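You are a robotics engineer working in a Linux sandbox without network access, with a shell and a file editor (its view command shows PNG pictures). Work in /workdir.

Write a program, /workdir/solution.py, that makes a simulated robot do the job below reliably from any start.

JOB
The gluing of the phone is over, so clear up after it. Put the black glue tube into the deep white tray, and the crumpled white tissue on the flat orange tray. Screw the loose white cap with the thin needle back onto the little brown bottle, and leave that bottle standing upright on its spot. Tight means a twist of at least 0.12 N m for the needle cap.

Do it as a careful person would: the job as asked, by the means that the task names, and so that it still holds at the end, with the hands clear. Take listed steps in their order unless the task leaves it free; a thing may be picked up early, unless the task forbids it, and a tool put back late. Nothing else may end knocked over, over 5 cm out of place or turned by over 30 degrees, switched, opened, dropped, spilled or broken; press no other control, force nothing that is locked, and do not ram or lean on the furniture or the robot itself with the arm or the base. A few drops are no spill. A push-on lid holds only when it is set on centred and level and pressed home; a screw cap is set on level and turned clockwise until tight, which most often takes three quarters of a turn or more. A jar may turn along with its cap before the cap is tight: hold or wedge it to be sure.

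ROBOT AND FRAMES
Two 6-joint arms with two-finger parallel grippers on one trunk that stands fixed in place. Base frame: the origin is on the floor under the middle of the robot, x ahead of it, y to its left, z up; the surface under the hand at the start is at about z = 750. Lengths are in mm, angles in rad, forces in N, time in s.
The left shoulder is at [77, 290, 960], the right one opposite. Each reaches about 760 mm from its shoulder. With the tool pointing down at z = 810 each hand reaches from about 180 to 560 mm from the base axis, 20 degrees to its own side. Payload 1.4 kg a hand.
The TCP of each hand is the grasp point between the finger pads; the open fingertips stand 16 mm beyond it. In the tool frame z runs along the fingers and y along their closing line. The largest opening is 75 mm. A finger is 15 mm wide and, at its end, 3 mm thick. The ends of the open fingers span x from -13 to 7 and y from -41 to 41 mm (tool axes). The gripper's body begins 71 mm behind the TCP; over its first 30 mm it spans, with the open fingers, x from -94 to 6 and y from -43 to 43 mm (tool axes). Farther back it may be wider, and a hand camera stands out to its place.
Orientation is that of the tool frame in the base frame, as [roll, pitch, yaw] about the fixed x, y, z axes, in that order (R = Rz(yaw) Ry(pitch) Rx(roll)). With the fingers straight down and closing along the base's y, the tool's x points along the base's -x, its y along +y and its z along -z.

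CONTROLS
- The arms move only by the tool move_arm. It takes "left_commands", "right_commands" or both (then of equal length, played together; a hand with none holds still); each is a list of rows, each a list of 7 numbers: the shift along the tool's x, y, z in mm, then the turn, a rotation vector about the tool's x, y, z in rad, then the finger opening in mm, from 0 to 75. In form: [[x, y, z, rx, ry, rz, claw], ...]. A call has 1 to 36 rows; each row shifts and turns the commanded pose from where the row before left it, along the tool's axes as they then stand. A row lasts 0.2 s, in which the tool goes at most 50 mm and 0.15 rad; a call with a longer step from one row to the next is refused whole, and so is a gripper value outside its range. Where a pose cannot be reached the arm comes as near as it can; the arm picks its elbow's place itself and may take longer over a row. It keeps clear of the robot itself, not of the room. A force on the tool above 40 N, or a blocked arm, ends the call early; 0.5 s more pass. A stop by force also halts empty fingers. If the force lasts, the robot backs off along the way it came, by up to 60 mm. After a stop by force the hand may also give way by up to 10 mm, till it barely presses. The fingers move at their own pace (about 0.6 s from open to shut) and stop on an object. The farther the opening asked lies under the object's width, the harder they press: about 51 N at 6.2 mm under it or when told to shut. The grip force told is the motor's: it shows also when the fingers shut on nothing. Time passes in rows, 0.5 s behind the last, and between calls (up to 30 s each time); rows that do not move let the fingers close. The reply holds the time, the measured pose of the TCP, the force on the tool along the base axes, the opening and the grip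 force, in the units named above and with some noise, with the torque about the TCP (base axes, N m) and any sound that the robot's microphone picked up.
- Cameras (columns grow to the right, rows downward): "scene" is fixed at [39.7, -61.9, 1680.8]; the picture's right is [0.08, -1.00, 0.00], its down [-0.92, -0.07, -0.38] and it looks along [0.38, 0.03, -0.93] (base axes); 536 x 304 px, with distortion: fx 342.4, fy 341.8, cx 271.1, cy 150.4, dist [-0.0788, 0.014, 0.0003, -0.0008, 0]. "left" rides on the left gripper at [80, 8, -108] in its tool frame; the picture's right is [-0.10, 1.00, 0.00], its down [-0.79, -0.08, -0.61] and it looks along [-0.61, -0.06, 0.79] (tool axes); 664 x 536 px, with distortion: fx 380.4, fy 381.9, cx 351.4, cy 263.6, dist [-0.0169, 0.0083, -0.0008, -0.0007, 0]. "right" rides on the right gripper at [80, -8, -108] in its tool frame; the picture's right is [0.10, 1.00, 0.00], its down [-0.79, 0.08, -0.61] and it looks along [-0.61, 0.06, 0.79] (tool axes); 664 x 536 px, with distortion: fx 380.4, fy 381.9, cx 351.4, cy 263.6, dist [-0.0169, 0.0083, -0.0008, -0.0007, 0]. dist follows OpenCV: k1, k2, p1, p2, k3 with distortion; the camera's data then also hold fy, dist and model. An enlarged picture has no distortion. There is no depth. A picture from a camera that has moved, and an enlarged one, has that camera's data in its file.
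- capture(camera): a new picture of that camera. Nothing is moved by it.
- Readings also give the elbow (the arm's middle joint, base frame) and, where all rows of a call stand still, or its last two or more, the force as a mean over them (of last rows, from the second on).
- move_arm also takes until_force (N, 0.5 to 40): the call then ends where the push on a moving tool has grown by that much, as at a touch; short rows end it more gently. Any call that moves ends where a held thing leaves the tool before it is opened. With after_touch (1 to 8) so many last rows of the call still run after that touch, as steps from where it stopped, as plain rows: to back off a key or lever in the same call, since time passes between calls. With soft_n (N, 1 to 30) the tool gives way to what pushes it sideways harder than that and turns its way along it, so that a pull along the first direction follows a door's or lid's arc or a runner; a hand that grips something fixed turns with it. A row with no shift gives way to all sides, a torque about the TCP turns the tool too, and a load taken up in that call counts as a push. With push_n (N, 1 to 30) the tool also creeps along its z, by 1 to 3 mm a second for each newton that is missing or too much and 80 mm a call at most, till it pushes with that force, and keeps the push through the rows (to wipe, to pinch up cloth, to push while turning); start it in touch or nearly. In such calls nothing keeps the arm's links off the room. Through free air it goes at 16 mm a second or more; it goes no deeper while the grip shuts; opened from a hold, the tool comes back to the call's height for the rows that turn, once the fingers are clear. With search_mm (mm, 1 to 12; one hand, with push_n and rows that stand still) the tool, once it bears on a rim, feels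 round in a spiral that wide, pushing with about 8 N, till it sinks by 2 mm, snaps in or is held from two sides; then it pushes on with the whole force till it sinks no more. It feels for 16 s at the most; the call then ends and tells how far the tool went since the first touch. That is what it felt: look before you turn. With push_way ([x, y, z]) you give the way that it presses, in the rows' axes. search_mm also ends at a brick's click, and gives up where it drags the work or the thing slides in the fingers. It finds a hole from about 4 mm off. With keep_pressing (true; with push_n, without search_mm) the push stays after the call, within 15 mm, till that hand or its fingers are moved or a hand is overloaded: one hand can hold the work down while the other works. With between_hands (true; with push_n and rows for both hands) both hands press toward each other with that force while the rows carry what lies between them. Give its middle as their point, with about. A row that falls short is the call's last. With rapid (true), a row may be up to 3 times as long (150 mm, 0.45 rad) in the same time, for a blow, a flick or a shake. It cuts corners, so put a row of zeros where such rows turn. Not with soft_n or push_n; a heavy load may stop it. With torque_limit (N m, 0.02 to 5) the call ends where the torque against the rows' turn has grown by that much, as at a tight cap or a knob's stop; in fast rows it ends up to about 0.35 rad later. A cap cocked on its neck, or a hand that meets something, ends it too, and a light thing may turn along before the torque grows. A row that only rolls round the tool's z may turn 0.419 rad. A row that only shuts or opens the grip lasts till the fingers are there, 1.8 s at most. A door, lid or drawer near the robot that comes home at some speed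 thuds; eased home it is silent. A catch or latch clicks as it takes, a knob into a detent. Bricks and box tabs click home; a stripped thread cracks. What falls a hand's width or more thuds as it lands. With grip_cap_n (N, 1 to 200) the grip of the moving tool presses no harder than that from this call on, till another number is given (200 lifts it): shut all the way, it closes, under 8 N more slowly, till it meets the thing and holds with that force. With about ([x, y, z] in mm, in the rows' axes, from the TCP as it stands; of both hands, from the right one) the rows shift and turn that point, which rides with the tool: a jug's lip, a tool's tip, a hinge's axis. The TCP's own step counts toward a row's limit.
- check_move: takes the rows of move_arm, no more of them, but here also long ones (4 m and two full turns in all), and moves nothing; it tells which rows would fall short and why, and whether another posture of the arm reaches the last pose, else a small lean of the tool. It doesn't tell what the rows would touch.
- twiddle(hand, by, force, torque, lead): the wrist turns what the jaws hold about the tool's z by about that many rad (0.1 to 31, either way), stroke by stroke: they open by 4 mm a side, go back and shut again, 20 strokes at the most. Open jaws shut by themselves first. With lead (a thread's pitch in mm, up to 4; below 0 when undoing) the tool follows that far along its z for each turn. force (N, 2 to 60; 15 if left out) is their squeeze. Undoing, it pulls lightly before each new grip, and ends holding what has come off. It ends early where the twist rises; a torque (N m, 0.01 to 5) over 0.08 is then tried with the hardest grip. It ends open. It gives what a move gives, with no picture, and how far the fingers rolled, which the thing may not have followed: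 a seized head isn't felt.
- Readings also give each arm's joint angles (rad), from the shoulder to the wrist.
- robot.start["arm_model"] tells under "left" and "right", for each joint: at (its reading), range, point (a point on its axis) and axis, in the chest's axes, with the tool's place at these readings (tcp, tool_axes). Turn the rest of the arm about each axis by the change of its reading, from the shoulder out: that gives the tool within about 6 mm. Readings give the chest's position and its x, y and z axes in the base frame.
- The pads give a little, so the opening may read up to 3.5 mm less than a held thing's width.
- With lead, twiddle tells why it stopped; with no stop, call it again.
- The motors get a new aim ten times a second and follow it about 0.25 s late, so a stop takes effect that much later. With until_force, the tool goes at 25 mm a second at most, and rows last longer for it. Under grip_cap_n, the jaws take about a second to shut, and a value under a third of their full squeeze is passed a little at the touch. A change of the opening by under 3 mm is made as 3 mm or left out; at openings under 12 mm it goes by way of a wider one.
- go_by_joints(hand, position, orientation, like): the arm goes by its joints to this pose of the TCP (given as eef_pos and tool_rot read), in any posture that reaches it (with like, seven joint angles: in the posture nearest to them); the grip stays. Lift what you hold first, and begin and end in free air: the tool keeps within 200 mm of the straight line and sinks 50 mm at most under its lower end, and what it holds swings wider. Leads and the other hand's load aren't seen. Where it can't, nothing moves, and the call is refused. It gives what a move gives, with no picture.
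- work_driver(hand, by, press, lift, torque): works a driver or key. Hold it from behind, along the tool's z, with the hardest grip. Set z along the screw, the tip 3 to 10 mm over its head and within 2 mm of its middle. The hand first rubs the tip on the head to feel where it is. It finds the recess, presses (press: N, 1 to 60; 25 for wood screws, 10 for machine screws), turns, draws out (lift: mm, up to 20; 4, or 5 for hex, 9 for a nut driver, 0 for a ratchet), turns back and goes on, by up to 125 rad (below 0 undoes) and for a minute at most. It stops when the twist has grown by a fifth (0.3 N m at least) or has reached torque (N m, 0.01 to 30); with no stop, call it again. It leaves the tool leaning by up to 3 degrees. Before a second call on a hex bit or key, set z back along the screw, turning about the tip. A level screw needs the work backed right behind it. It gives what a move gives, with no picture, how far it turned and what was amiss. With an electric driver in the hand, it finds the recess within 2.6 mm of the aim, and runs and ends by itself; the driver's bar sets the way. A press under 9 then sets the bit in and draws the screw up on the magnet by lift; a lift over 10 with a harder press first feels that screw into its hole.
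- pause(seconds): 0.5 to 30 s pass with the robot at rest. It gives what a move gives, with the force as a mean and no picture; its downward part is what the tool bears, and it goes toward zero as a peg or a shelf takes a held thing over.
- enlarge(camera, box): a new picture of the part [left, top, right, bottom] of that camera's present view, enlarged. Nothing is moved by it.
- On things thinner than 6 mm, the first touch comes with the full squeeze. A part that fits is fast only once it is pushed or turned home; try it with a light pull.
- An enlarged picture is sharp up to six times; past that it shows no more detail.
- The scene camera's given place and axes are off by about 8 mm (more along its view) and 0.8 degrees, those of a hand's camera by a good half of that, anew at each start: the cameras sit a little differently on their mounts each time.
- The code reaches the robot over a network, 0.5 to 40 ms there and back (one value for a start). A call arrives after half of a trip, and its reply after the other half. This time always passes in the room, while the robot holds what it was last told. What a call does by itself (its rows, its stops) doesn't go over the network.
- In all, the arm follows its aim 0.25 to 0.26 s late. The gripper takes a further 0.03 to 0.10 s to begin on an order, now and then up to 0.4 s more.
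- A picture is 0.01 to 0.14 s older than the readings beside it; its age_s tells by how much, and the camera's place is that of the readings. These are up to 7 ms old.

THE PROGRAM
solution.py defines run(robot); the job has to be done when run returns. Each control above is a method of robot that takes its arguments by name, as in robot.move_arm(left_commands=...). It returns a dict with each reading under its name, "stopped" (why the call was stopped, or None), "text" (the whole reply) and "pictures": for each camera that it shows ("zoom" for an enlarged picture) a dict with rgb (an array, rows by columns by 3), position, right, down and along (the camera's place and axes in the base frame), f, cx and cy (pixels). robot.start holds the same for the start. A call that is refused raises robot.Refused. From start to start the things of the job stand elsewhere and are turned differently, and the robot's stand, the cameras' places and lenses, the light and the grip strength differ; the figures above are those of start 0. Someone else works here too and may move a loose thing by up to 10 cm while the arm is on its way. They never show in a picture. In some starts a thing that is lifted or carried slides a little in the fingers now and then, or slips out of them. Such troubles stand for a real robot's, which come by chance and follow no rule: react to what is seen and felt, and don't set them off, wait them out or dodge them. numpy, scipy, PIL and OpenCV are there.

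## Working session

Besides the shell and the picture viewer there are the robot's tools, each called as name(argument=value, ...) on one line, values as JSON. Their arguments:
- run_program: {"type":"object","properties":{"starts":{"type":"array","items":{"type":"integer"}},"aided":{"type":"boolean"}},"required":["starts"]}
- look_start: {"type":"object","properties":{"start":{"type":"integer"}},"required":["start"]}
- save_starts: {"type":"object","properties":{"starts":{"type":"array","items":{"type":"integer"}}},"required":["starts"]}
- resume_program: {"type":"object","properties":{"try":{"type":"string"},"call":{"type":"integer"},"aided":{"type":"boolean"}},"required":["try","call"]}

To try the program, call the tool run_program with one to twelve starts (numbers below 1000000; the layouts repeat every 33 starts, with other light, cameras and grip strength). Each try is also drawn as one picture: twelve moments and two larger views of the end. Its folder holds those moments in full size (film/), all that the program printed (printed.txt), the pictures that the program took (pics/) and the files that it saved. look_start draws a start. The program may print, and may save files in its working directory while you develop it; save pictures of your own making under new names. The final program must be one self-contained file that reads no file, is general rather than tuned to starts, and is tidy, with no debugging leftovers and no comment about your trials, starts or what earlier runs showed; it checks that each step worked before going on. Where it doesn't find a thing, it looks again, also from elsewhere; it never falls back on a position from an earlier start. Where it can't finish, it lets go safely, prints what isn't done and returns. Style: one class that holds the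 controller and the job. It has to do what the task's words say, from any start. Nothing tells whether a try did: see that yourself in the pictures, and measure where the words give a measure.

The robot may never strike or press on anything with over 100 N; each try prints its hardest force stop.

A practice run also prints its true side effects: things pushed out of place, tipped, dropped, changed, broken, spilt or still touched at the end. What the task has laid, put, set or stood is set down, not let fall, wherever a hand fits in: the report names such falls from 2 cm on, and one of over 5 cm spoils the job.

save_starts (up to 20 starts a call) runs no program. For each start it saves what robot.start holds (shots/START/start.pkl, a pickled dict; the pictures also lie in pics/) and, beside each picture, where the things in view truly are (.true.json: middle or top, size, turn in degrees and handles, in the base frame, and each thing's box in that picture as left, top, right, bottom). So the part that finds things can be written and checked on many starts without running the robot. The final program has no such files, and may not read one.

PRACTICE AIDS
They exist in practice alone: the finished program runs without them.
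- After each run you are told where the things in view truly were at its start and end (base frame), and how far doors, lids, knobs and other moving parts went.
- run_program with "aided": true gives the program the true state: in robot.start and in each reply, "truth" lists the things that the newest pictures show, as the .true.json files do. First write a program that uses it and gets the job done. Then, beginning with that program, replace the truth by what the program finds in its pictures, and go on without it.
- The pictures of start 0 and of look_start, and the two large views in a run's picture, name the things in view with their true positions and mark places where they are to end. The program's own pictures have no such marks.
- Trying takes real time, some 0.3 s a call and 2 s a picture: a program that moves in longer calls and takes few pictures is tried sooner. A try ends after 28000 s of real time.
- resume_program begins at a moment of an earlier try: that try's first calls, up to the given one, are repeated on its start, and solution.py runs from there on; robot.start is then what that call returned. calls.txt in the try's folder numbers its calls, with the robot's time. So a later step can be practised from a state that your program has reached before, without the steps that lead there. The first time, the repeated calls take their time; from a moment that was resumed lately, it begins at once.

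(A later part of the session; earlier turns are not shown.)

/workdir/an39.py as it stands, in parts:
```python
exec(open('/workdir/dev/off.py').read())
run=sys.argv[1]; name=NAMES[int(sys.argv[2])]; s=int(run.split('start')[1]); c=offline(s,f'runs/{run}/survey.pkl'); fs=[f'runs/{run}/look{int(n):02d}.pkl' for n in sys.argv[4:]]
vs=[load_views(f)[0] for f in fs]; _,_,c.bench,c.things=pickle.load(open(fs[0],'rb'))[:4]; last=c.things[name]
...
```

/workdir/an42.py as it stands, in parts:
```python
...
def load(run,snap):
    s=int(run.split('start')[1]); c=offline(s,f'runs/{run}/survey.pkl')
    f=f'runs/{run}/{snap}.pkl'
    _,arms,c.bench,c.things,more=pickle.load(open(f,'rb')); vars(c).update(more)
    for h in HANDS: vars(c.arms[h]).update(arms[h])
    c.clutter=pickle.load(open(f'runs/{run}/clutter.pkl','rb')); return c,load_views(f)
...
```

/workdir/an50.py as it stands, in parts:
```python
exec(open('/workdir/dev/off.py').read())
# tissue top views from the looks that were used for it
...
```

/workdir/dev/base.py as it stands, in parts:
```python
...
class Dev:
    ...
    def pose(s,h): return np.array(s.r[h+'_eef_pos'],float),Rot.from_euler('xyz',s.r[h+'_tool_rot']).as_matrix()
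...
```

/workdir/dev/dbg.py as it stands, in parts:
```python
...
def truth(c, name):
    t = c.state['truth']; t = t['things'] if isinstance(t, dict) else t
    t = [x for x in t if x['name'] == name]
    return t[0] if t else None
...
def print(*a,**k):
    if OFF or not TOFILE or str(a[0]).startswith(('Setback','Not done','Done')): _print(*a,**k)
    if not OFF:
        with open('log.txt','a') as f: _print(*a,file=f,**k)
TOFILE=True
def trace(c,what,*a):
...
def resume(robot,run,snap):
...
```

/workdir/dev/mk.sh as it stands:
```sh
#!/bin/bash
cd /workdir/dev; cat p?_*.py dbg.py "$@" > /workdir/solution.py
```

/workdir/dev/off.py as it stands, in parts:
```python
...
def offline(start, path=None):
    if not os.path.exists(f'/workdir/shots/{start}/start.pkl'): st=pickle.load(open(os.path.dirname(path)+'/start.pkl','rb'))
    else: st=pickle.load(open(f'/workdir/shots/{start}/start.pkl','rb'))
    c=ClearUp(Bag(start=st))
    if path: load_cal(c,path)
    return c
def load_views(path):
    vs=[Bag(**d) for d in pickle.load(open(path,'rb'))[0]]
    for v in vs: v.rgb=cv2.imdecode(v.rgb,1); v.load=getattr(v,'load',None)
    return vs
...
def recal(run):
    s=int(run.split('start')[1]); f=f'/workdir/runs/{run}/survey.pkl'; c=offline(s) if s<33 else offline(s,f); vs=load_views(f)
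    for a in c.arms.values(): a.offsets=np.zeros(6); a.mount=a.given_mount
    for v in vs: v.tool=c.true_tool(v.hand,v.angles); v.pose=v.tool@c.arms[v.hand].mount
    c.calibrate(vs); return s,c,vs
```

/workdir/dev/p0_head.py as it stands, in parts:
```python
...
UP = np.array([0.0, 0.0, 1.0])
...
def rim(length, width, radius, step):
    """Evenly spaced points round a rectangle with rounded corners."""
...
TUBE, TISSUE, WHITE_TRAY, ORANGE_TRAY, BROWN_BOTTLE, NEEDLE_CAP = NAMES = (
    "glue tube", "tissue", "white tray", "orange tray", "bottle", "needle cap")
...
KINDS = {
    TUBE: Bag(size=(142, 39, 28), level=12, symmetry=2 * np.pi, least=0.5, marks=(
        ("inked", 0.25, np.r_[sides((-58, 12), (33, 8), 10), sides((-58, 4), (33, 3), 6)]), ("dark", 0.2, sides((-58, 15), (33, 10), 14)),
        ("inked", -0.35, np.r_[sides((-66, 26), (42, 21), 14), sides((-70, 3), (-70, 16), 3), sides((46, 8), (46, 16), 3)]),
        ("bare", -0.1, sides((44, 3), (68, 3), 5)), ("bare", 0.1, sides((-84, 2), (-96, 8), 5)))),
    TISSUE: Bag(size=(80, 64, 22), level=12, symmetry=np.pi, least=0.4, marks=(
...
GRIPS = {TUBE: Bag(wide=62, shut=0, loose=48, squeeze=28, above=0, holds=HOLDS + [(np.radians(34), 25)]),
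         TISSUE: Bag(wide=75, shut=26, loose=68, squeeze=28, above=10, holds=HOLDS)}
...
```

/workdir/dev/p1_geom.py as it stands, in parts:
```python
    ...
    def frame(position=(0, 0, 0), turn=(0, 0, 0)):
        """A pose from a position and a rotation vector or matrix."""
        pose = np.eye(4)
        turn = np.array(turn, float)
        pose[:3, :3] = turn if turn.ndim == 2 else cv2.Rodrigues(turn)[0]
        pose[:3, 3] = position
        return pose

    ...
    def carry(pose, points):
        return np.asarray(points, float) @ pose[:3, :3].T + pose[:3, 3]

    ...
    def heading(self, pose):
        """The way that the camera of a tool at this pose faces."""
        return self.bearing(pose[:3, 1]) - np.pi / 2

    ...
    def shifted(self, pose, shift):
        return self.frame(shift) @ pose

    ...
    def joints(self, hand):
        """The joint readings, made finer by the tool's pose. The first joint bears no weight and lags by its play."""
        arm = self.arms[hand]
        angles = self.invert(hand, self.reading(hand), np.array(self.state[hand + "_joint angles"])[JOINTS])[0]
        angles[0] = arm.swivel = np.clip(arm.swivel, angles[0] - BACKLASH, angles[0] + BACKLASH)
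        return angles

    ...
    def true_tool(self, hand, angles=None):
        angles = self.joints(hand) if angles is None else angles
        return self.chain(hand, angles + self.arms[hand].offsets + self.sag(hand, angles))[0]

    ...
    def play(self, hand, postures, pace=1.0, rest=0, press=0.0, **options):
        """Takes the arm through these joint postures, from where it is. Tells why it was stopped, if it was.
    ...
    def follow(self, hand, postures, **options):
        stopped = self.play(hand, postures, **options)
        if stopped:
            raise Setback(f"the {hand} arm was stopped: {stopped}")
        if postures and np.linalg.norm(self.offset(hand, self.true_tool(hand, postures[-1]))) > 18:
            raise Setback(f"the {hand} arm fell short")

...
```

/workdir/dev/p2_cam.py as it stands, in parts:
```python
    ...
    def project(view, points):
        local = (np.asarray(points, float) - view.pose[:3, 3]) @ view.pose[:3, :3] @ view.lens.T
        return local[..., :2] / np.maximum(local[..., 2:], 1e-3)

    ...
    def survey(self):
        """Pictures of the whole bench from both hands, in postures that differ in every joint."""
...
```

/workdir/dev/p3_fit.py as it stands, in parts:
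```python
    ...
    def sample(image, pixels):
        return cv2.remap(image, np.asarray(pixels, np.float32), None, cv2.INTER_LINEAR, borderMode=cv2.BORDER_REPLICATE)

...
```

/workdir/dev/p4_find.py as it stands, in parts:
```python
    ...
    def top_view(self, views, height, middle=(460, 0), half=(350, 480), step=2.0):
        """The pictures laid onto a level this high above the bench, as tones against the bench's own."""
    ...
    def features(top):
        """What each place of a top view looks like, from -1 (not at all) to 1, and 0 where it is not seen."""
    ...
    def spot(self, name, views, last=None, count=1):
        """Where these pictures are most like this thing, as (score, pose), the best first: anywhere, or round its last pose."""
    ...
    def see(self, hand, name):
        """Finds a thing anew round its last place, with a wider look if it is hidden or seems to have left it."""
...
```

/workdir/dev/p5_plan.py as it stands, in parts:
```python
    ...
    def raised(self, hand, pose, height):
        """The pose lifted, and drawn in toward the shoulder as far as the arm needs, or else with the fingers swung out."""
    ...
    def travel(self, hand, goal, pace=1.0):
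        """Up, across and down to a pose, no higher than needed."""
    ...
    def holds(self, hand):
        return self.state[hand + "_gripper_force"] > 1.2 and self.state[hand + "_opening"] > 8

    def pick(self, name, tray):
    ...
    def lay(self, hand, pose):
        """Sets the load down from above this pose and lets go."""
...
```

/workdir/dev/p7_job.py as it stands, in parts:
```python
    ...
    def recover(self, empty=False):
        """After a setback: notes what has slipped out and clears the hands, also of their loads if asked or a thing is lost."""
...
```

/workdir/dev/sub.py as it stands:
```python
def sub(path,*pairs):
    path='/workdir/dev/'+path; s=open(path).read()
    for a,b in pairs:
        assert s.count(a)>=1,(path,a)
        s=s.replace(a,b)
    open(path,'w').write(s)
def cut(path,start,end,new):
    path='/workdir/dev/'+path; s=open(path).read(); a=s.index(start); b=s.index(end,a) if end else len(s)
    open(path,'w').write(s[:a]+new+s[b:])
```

View /workdir/s.png

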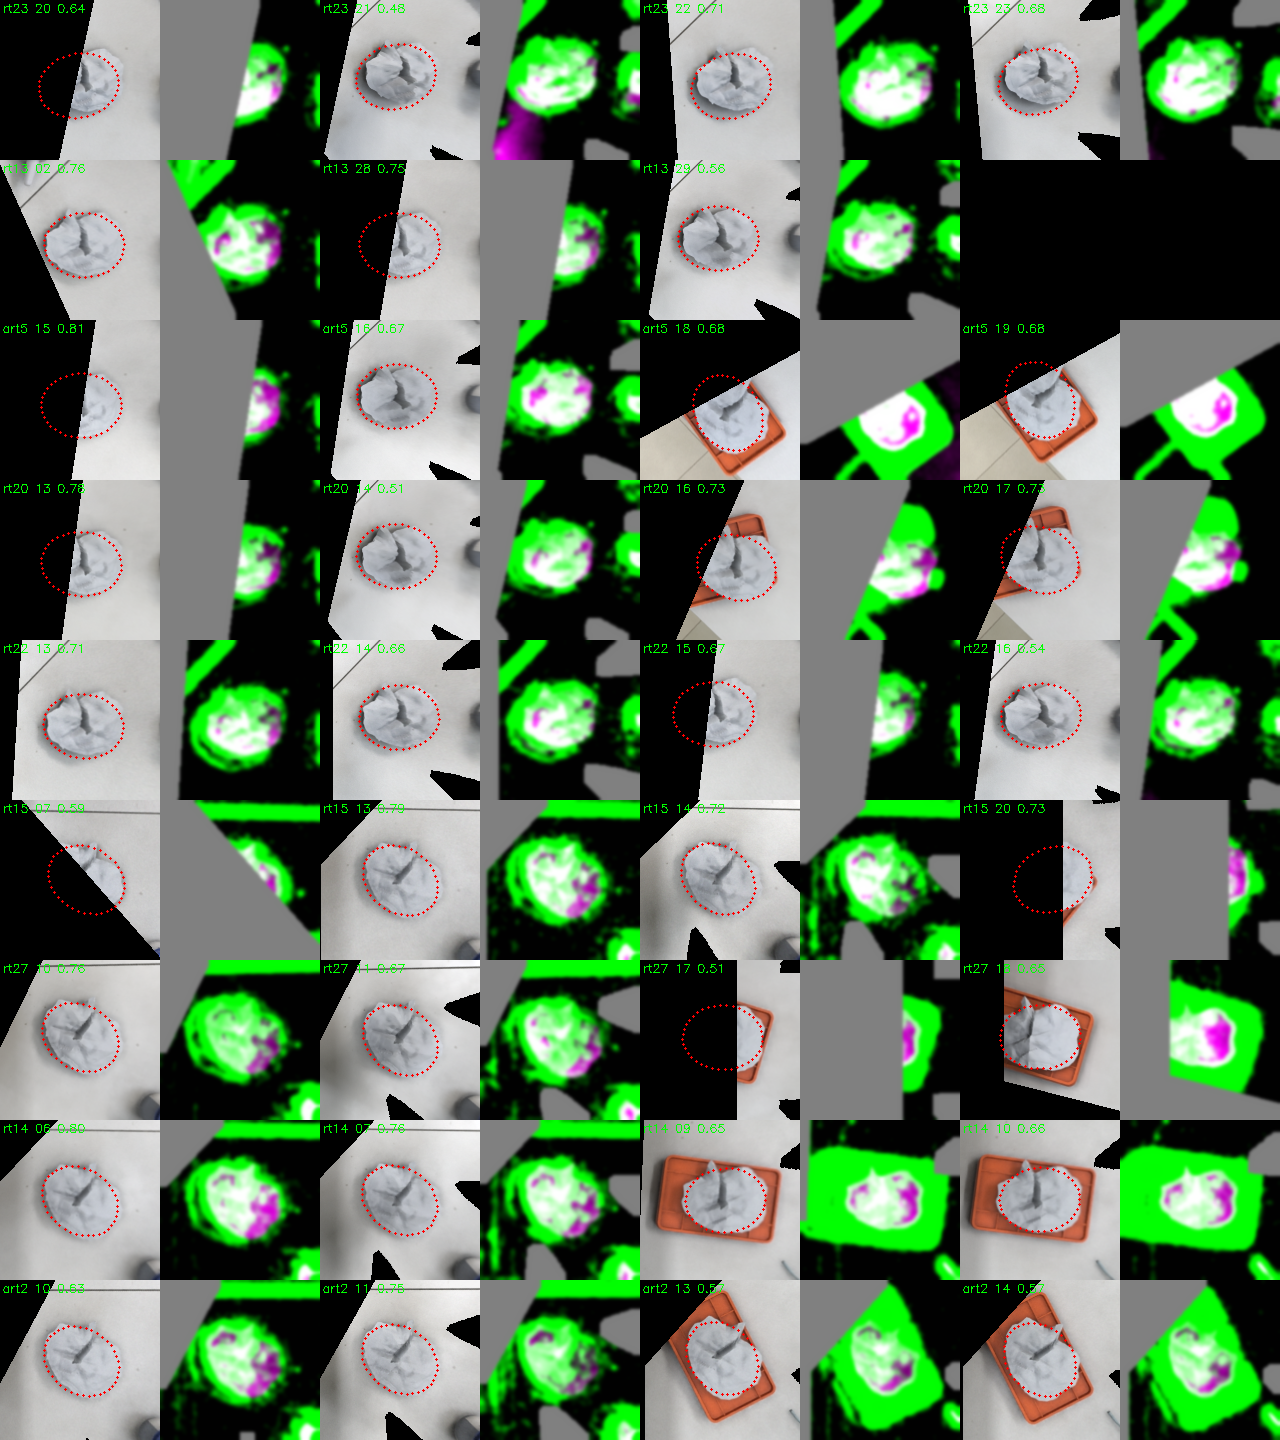

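```bash
cd /workdir && python - <<'E'
exec(open('dev/sub.py').read())
sub('p1_geom.py',('''        stopped = self.play(hand, postures, **options)
        if stopped:
''','''        """Plays the postures to their end. A soft load that only sags is taken for a lost one, so that stop is checked."""
        stopped = self.play(hand, postures, **options)
        for _ in range(3):
            if postures and stopped and "left the tool" in stopped and self.holds(hand):
                postures = postures[np.abs(postures - self.joints(hand)).max(1).argmin():]
                stopped = self.play(hand, postures, **options)
        if stopped:
'''))
E
grep -n "22[0-9]\.[0-9] s" runs/045_start13/calls.txt; ls runs/045_start13/look2*; cat > dev/r3.py <<'E'
def zz(c):
    c.state.update(c.robot.capture(camera='scene')); t=truth(c,'crumpled tissue'); return np.array(t['centre']) if t else np.zeros(3)
def run(robot):
    c=resume(robot,'045_start13','look27'); h='left'
    for a in c.arms.values(): a.lead=np.zeros(6); a.load=None
    c.things[TUBE]=c.things[WHITE_TRAY].copy()
    home=c.things[TISSUE].copy()
    for pitch,short,shut in [(30,0,26),(30,-8,26),(30,8,26),(30,-8,22),(30,0,22),(30,8,22),(30,-14,26),(30,0,30),(30,-8,18),(20,0,26),(20,8,26)]:
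        GRIPS[TISSUE].holds=[(np.radians(pitch),short)]; GRIPS[TISSUE].shut=shut; c.tried.clear()
        try:
            p0=zz(c)
            h=c.pick(TISSUE,ORANGE_TRAY); L=c.arms[h].load; hd=c.heading(L.home); R=c.frame(turn=UP*hd)[:3,:3]
            def rel(): return ((zz(c)-p0)-(c.true_tool(h)[:3,3]-L.home[:3,3]))@R,c.state[h+'_opening'],c.state[h+'_gripper_force']
            a=rel()
            c.travel(h,c.shifted(L.home,[-200,-50,40])); c.travel(h,c.raised(h,L.home,30)); b=rel()
            c.lay(h,c.shifted(L.home,(home-c.things[TISSUE])[:3,3]*.7)); p1=zz(c)
            c.see(h,TISSUE)
            print(pitch,short,shut,p0,round(np.degrees(hd)),'lifted',*a,'carried',*b,'laid',p1)
        except Setback as e:
            print(pitch,short,shut,p0,'fail',e,zz(c)); c.recover(True)
E
sed -i 's/^TOFILE=True/TOFILE=True/' dev/dbg.py; dev/mk.sh r3.py
```

```text
131:131 220.4 s move_arm
132:132 221.5 s move_arm
133:133 222.6 s move_arm
134:134 223.9 s move_arm
135:135 223.9 s capture
136:136 224.2 s capture
137:137 229.8 s move_arm
runs/045_start13/look20.pkl
runs/045_start13/look21.pkl
runs/045_start13/look22.pkl
runs/045_start13/look23.pkl
runs/045_start13/look24.pkl
runs/045_start13/look25.pkl
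runs/045_start13/look26.pkl
runs/045_start13/look27.pkl
runs/045_start13/look28.pkl
runs/045_start13/look29.pkl
```

resume_program(try="045_start13", call=134, aided=true)

```text
start 13: the program ran to its end; ended at 667 s after 341 calls; force stops 0; side effects: none; picture: runs/046_start13/film.png
truly, at the start (base frame, mm): black glue tube middle [592.0, 137.0, 760.0], turned 161.0 degrees; white tray top [653.0, -34.0, 753.0], turned 42.0 degrees; crumpled tissue middle [638.0, 267.0, 758.0]; silicone parts tray middle [371.0, 114.0, 755.0], turned -70.0 degrees; needle bottle middle [372.0, -120.0, 774.0], turned -56.0 degrees; alcohol pad tin middle [424.0, -219.0, 757.0], turned 45.0 degrees; lid middle [541.0, -220.0, 860.0], turned -135.0 degrees; cleaning sponge middle [353.0, -283.0, 761.0]; needle cap middle [482.0, -6.0, 763.0], turned 48.0 degrees; alcohol bottle middle [541.0, -220.0, 806.0], turned -135.0 degrees; big plastic cup middle [503.0, -275.0, 785.0], turned 45.0 degrees; lid middle [593.0, -188.0, 831.0], turned -135.0 degrees; small plastic cup middle [458.0, -317.0, 770.0], turned 45.0 degrees; flux bottle middle [593.0, -188.0, 791.0], turned -135.0 degrees; cap of the black glue tube middle [577.0, 195.0, 766.0], turned 161.0 degrees; spare battery middle [399.0, -357.0, 752.0], turned 49.0 degrees
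truly, at the end (base frame, mm): black glue tube middle [641.0, -46.0, 764.0], turned 161.0 degrees; white tray top [652.0, -32.0, 753.0], turned 42.0 degrees; crumpled tissue middle [622.0, 243.0, 758.0]; silicone parts tray middle [372.0, 59.0, 755.0], turned -69.0 degrees; needle bottle middle [372.0, -120.0, 774.0], turned -56.0 degrees; lid middle [750.0, 269.0, 782.0], turned 45.0 degrees; solder paste jar middle [750.0, 269.0, 767.0], turned 45.0 degrees; lid middle [792.0, 311.0, 782.0], turned 45.0 degrees; toothbrush middle [251.0, -378.0, 758.0], turned 49.0 degrees; power supply plug middle [764.0, 120.0, 783.0], turned 45.0 degrees; solder mask jar middle [792.0, 311.0, 767.0], turned 45.0 degrees; spare battery middle [307.0, -442.0, 752.0], turned 40.0 degrees; heating plate middle [170.0, -594.0, 790.0], turned 45.0 degrees; lid middle [834.0, 353.0, 782.0], turned 45.0 degrees; power supply mains cord middle [814.0, 134.0, 763.0]; tip cleaner jar middle [834.0, 353.0, 767.0], turned 45.0 degrees
truly, parts that move: heat dial turns from 0 (shut) to 180 (open) degrees: 0 at the start, 0 to 0 on the way, 0 at the end
```

```bash
cd /workdir && grep -v "^[0-9.]* \(see\|pick\|touch\|put\)" runs/046_start13/log.txt | cut -c1-220
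```

```text
245.6 grip (620,273,13|h16 p30 r0) 25.7 4.2 [0.6, -0.7, -0.4]
30 0 26 [638. 267. 758.] 16 lifted [-1.66 -0.08 -9.17] 25.5 2.3 carried [-1.01 -0.7  -7.89] 25.5 2.3 laid [640. 265. 758.]
284.6 grip (630,271,14|h15 p30 r-0) 26.1 4.3 [-1.0, 0.4, 0.2]
30 -8 26 [640. 265. 758.] 15 lifted [-1.59 -1.62 -9.33] 25.7 2.2 carried [-1.05 -1.12 -8.59] 25.7 1.3 laid [645. 265. 758.]
325.5 grip (621,261,14|h33 p30 r-0) 26.0 2.3 [-4.5, 0.4, 0.6]
30 8 26 [645. 265. 758.] 33 lifted [  1.84  -6.2  -11.03] 25.7 0.9 carried [-10.63  -2.29 -17.63] 25.6 0.6 laid [660. 251. 758.]
376.7 grip (654,259,14|h23 p31 r-0) 22.5 4.7 [5.7, -1.2, 0.3]
30 -8 22 [660. 251. 758.] 23 lifted [ -2.54  -0.9  -10.99] 22.0 2.0 carried [-2.18 -1.25 -8.9 ] 22.0 1.9 laid [650. 263. 758.]
419.9 grip (635,263,18|h36 p30 r-0) 22.2 3.9 [-1.6, 0.4, -0.1]
30 0 22 [650. 263. 758.] 36 lifted [ -2.21  -2.15 -13.54] 21.8 1.8 carried [ -1.42  -1.82 -12.52] 21.8 1.1 laid [643. 266. 758.]
460.4 grip (619,261,15|h34 p30 r-0) 21.7 2.7 [2.2, -1.9, 0.2]
30 8 22 [643. 266. 758.] 35 lifted [ 2.23 -1.59 -8.68] 21.6 1.3 carried [  2.91  -3.13 -10.5 ] 21.4 1.3 laid [649. 270. 758.]
498.6 grip (646,279,15|h31 p30 r-0) 26.5 3.5 [-2.2, -0.2, 1.2]
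30 -14 26 [649. 270. 758.] fail the left arm was stopped: stopped in row 3 (left hand): the held thing left the tool; the commanded pose is now the measured one [639. 270. 830.]
523.8 grip (613,276,14|h29 p30 r0) 29.6 2.8 [2.0, -0.3, -1.5]
30 0 30 [626. 273. 876.] 29 lifted [   4.15   -1.58 -126.75] 29.4 1.6 carried [ -36.38  -15.96 -151.95] 29.1 0.0 laid [599. 245. 758.]
574.8 grip (593,251,20|h35 p31 r0) 17.9 4.0 [-0.4, 0.5, 0.6]
30 -8 18 [599. 245. 758.] 35 lifted [ -2.11  -0.5  -11.  ] 17.6 1.8 carried [ -2.29  -1.64 -11.07] 17.6 1.7 laid [629. 262. 758.]
620.9 grip (620,270,20|h13 p21 r-0) 26.3 3.2 [-6.5, 0.3, 1.1]
20 0 26 [629. 262. 758.] fail the left arm was stopped: stopped in row 3 (left hand): the held thing left the tool; the commanded pose is now the measured one [624. 254. 762.]
642.6 grip (603,250,15|h22 p20 r-0) 26.1 3.2 [0.3, 0.5, 0.4]
20 8 26 [624. 251. 758.] 22 lifted [  0.81  -5.86 -11.29] 25.7 0.7 carried [ -6.46  -4.96 -37.2 ] 25.6 0.0 laid [622. 243. 758.]
```

```bash
cd /workdir && cat > an51.py <<'E'
exec(open('/workdir/dev/off.py').read())
# an51 RUN name n... : top views with found outline
run=sys.argv[1]; name=NAMES[int(sys.argv[2])]; s=int(run.split('start')[1]); c=offline(s,f'runs/{run}/survey.pkl'); ims=[]; k=KINDS[name]
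for n in sys.argv[4:]:
    f=f'runs/{run}/look{int(n):02d}.pkl'; v=load_views(f)[0]; _,_,c.bench,c.things=pickle.load(open(f,'rb'))[:4]; last=c.things[name]
    try: sc,p=c.spot(name,[v],last)[0]
    except Setback: continue
    top=c.top_view([v],k.level,last[:2,3],np.array([130,130]),1.25)
    im=(np.clip(np.exp(top.tones)*200,0,255).astype(np.uint8)*top.seen[...,None])[...,::-1].copy(); ft=c.features(top)
    r=rim(k.size[0],k.size[1],3,5)
    for q,col in ((last,(255,0,0)),(p,(0,0,255))):
        for u in (c.carry(q,np.c_[r,r[:,0]*0])[:,:2]-top.corner)/1.25: cv2.circle(im,tuple(np.int32(u)),1,col,-1)
    cv2.putText(im,'%s %.2f'%(n,sc),(2,12),0,.4,(0,255,0),1)
    ims.append(np.hstack([im,np.dstack([(ft[j]*127+128).astype(np.uint8) for j in sys.argv[3].split(',')])]))
while len(ims)%3: ims.append(ims[0]*0)
cv2.imwrite('s.png',np.vstack([np.hstack(ims[i:i+3]) for i in range(0,len(ims),3)]))
E
python an51.py 045_start13 0 inked,bare,dark 1 2 3 4 5 6 7 8 9 10 11 12 13 14 15 16 17 18 19 20 21
```

```text
(no output)
```

View /workdir/s.png

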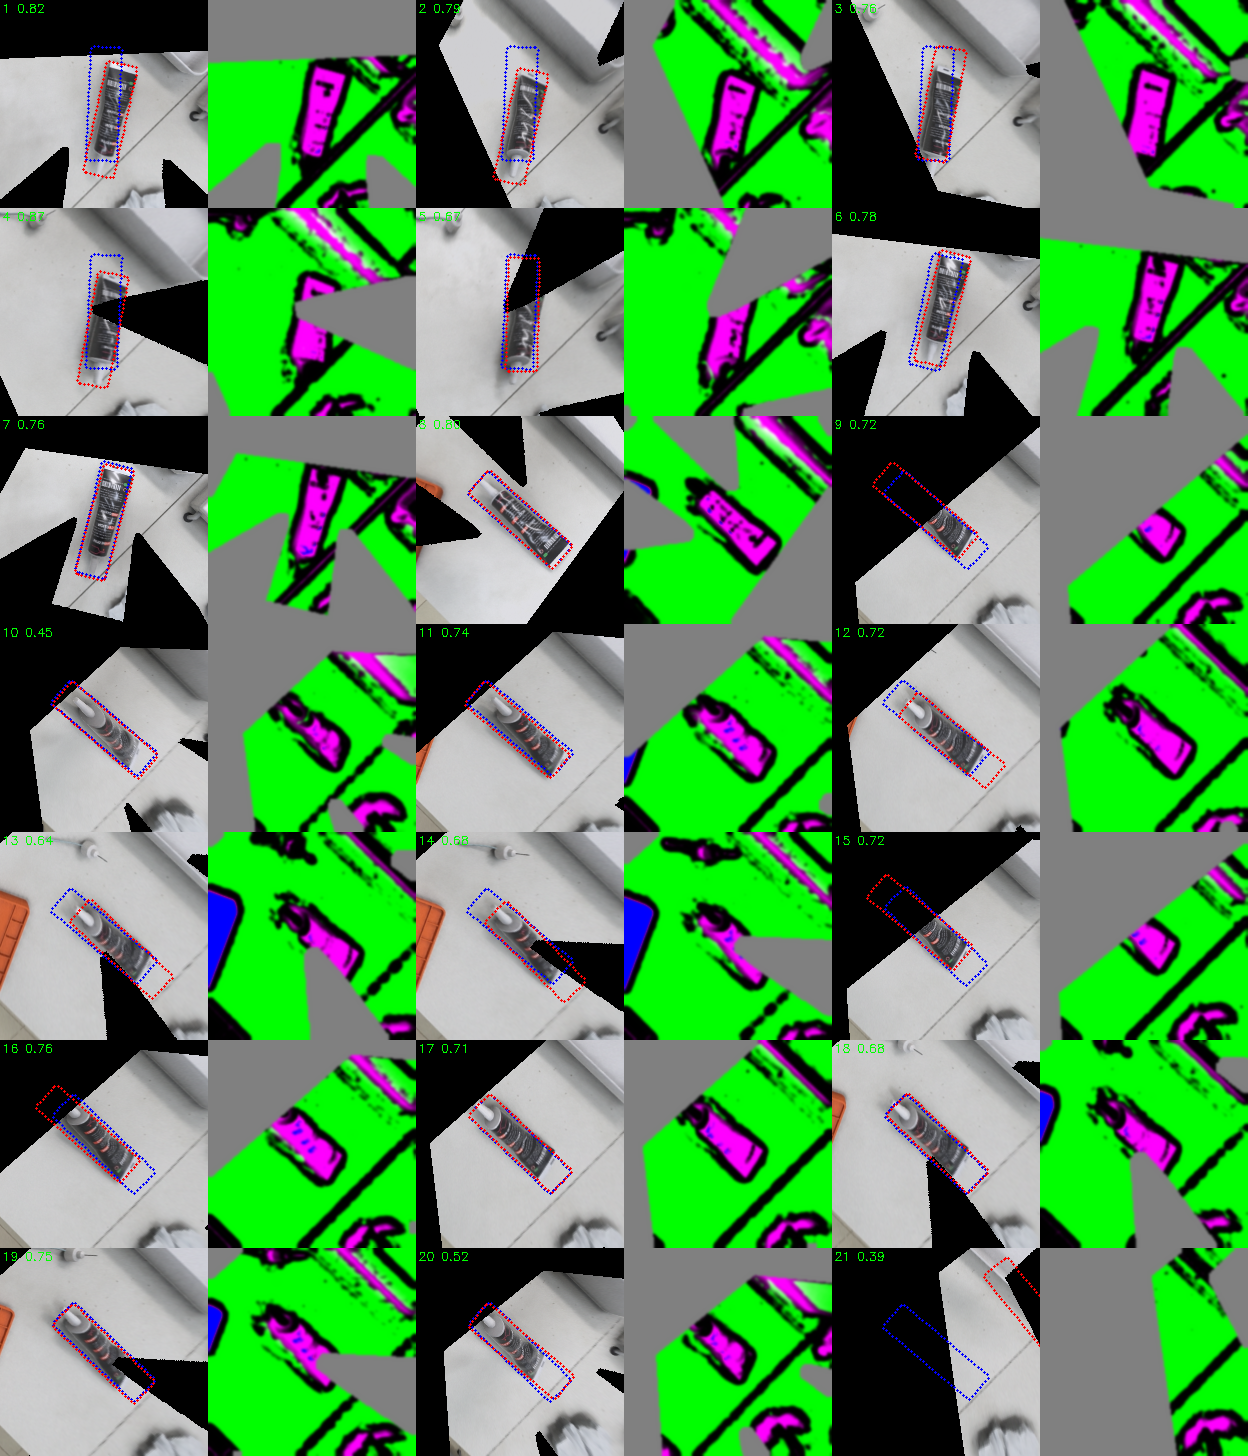

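```bash
cd /workdir && cat > an52.py <<'E'
exec(open('/workdir/dev/off.py').read())
# aligned tube views at several levels
rows=[]
for run,ns in (('045_start13',(7,8,17,19)),('043_start15',(1,2)),('043_start23',(5,6))):
  s=int(run.split('start')[1]); c=offline(s,f'runs/{run}/survey.pkl')
  for n in ns:
    f=f'runs/{run}/look{int(n):02d}.pkl'; v=load_views(f)[0]; _,_,c.bench,c.things=pickle.load(open(f,'rb'))[:4]; last=c.things[TUBE]
    p=c.spot(TUBE,[v],last)[0][1] if n not in (17,19) else c.frame([530,120,c.bench],UP*np.radians(-138))
    ims=[]
    for lev in (3,13,24):
        xs,ys=np.meshgrid(np.arange(-100,100,.5),np.arange(-35,35,.5))
        g=c.carry(p,np.dstack([xs,ys,xs*0+lev])); im=c.sample(v.rgb,c.project(v,g))[...,::-1].copy()
        for x in (-71,-60,42,71): im[::3,int((x+100)*2)]=(0,0,255)
        for y in (-13,13): im[int((y+35)*2),::3]=(0,255,0)
        ims.append(im)
    e=c.carry(np.linalg.inv(p),v.pose[:3,3]); cv2.putText(ims[0],str(e.round()),(2,12),0,.4,(255,0,0),1)
    rows.append(np.hstack(ims))
cv2.imwrite('s.png',np.vstack(rows))
E
python an52.py
```

```text
(no output)
```

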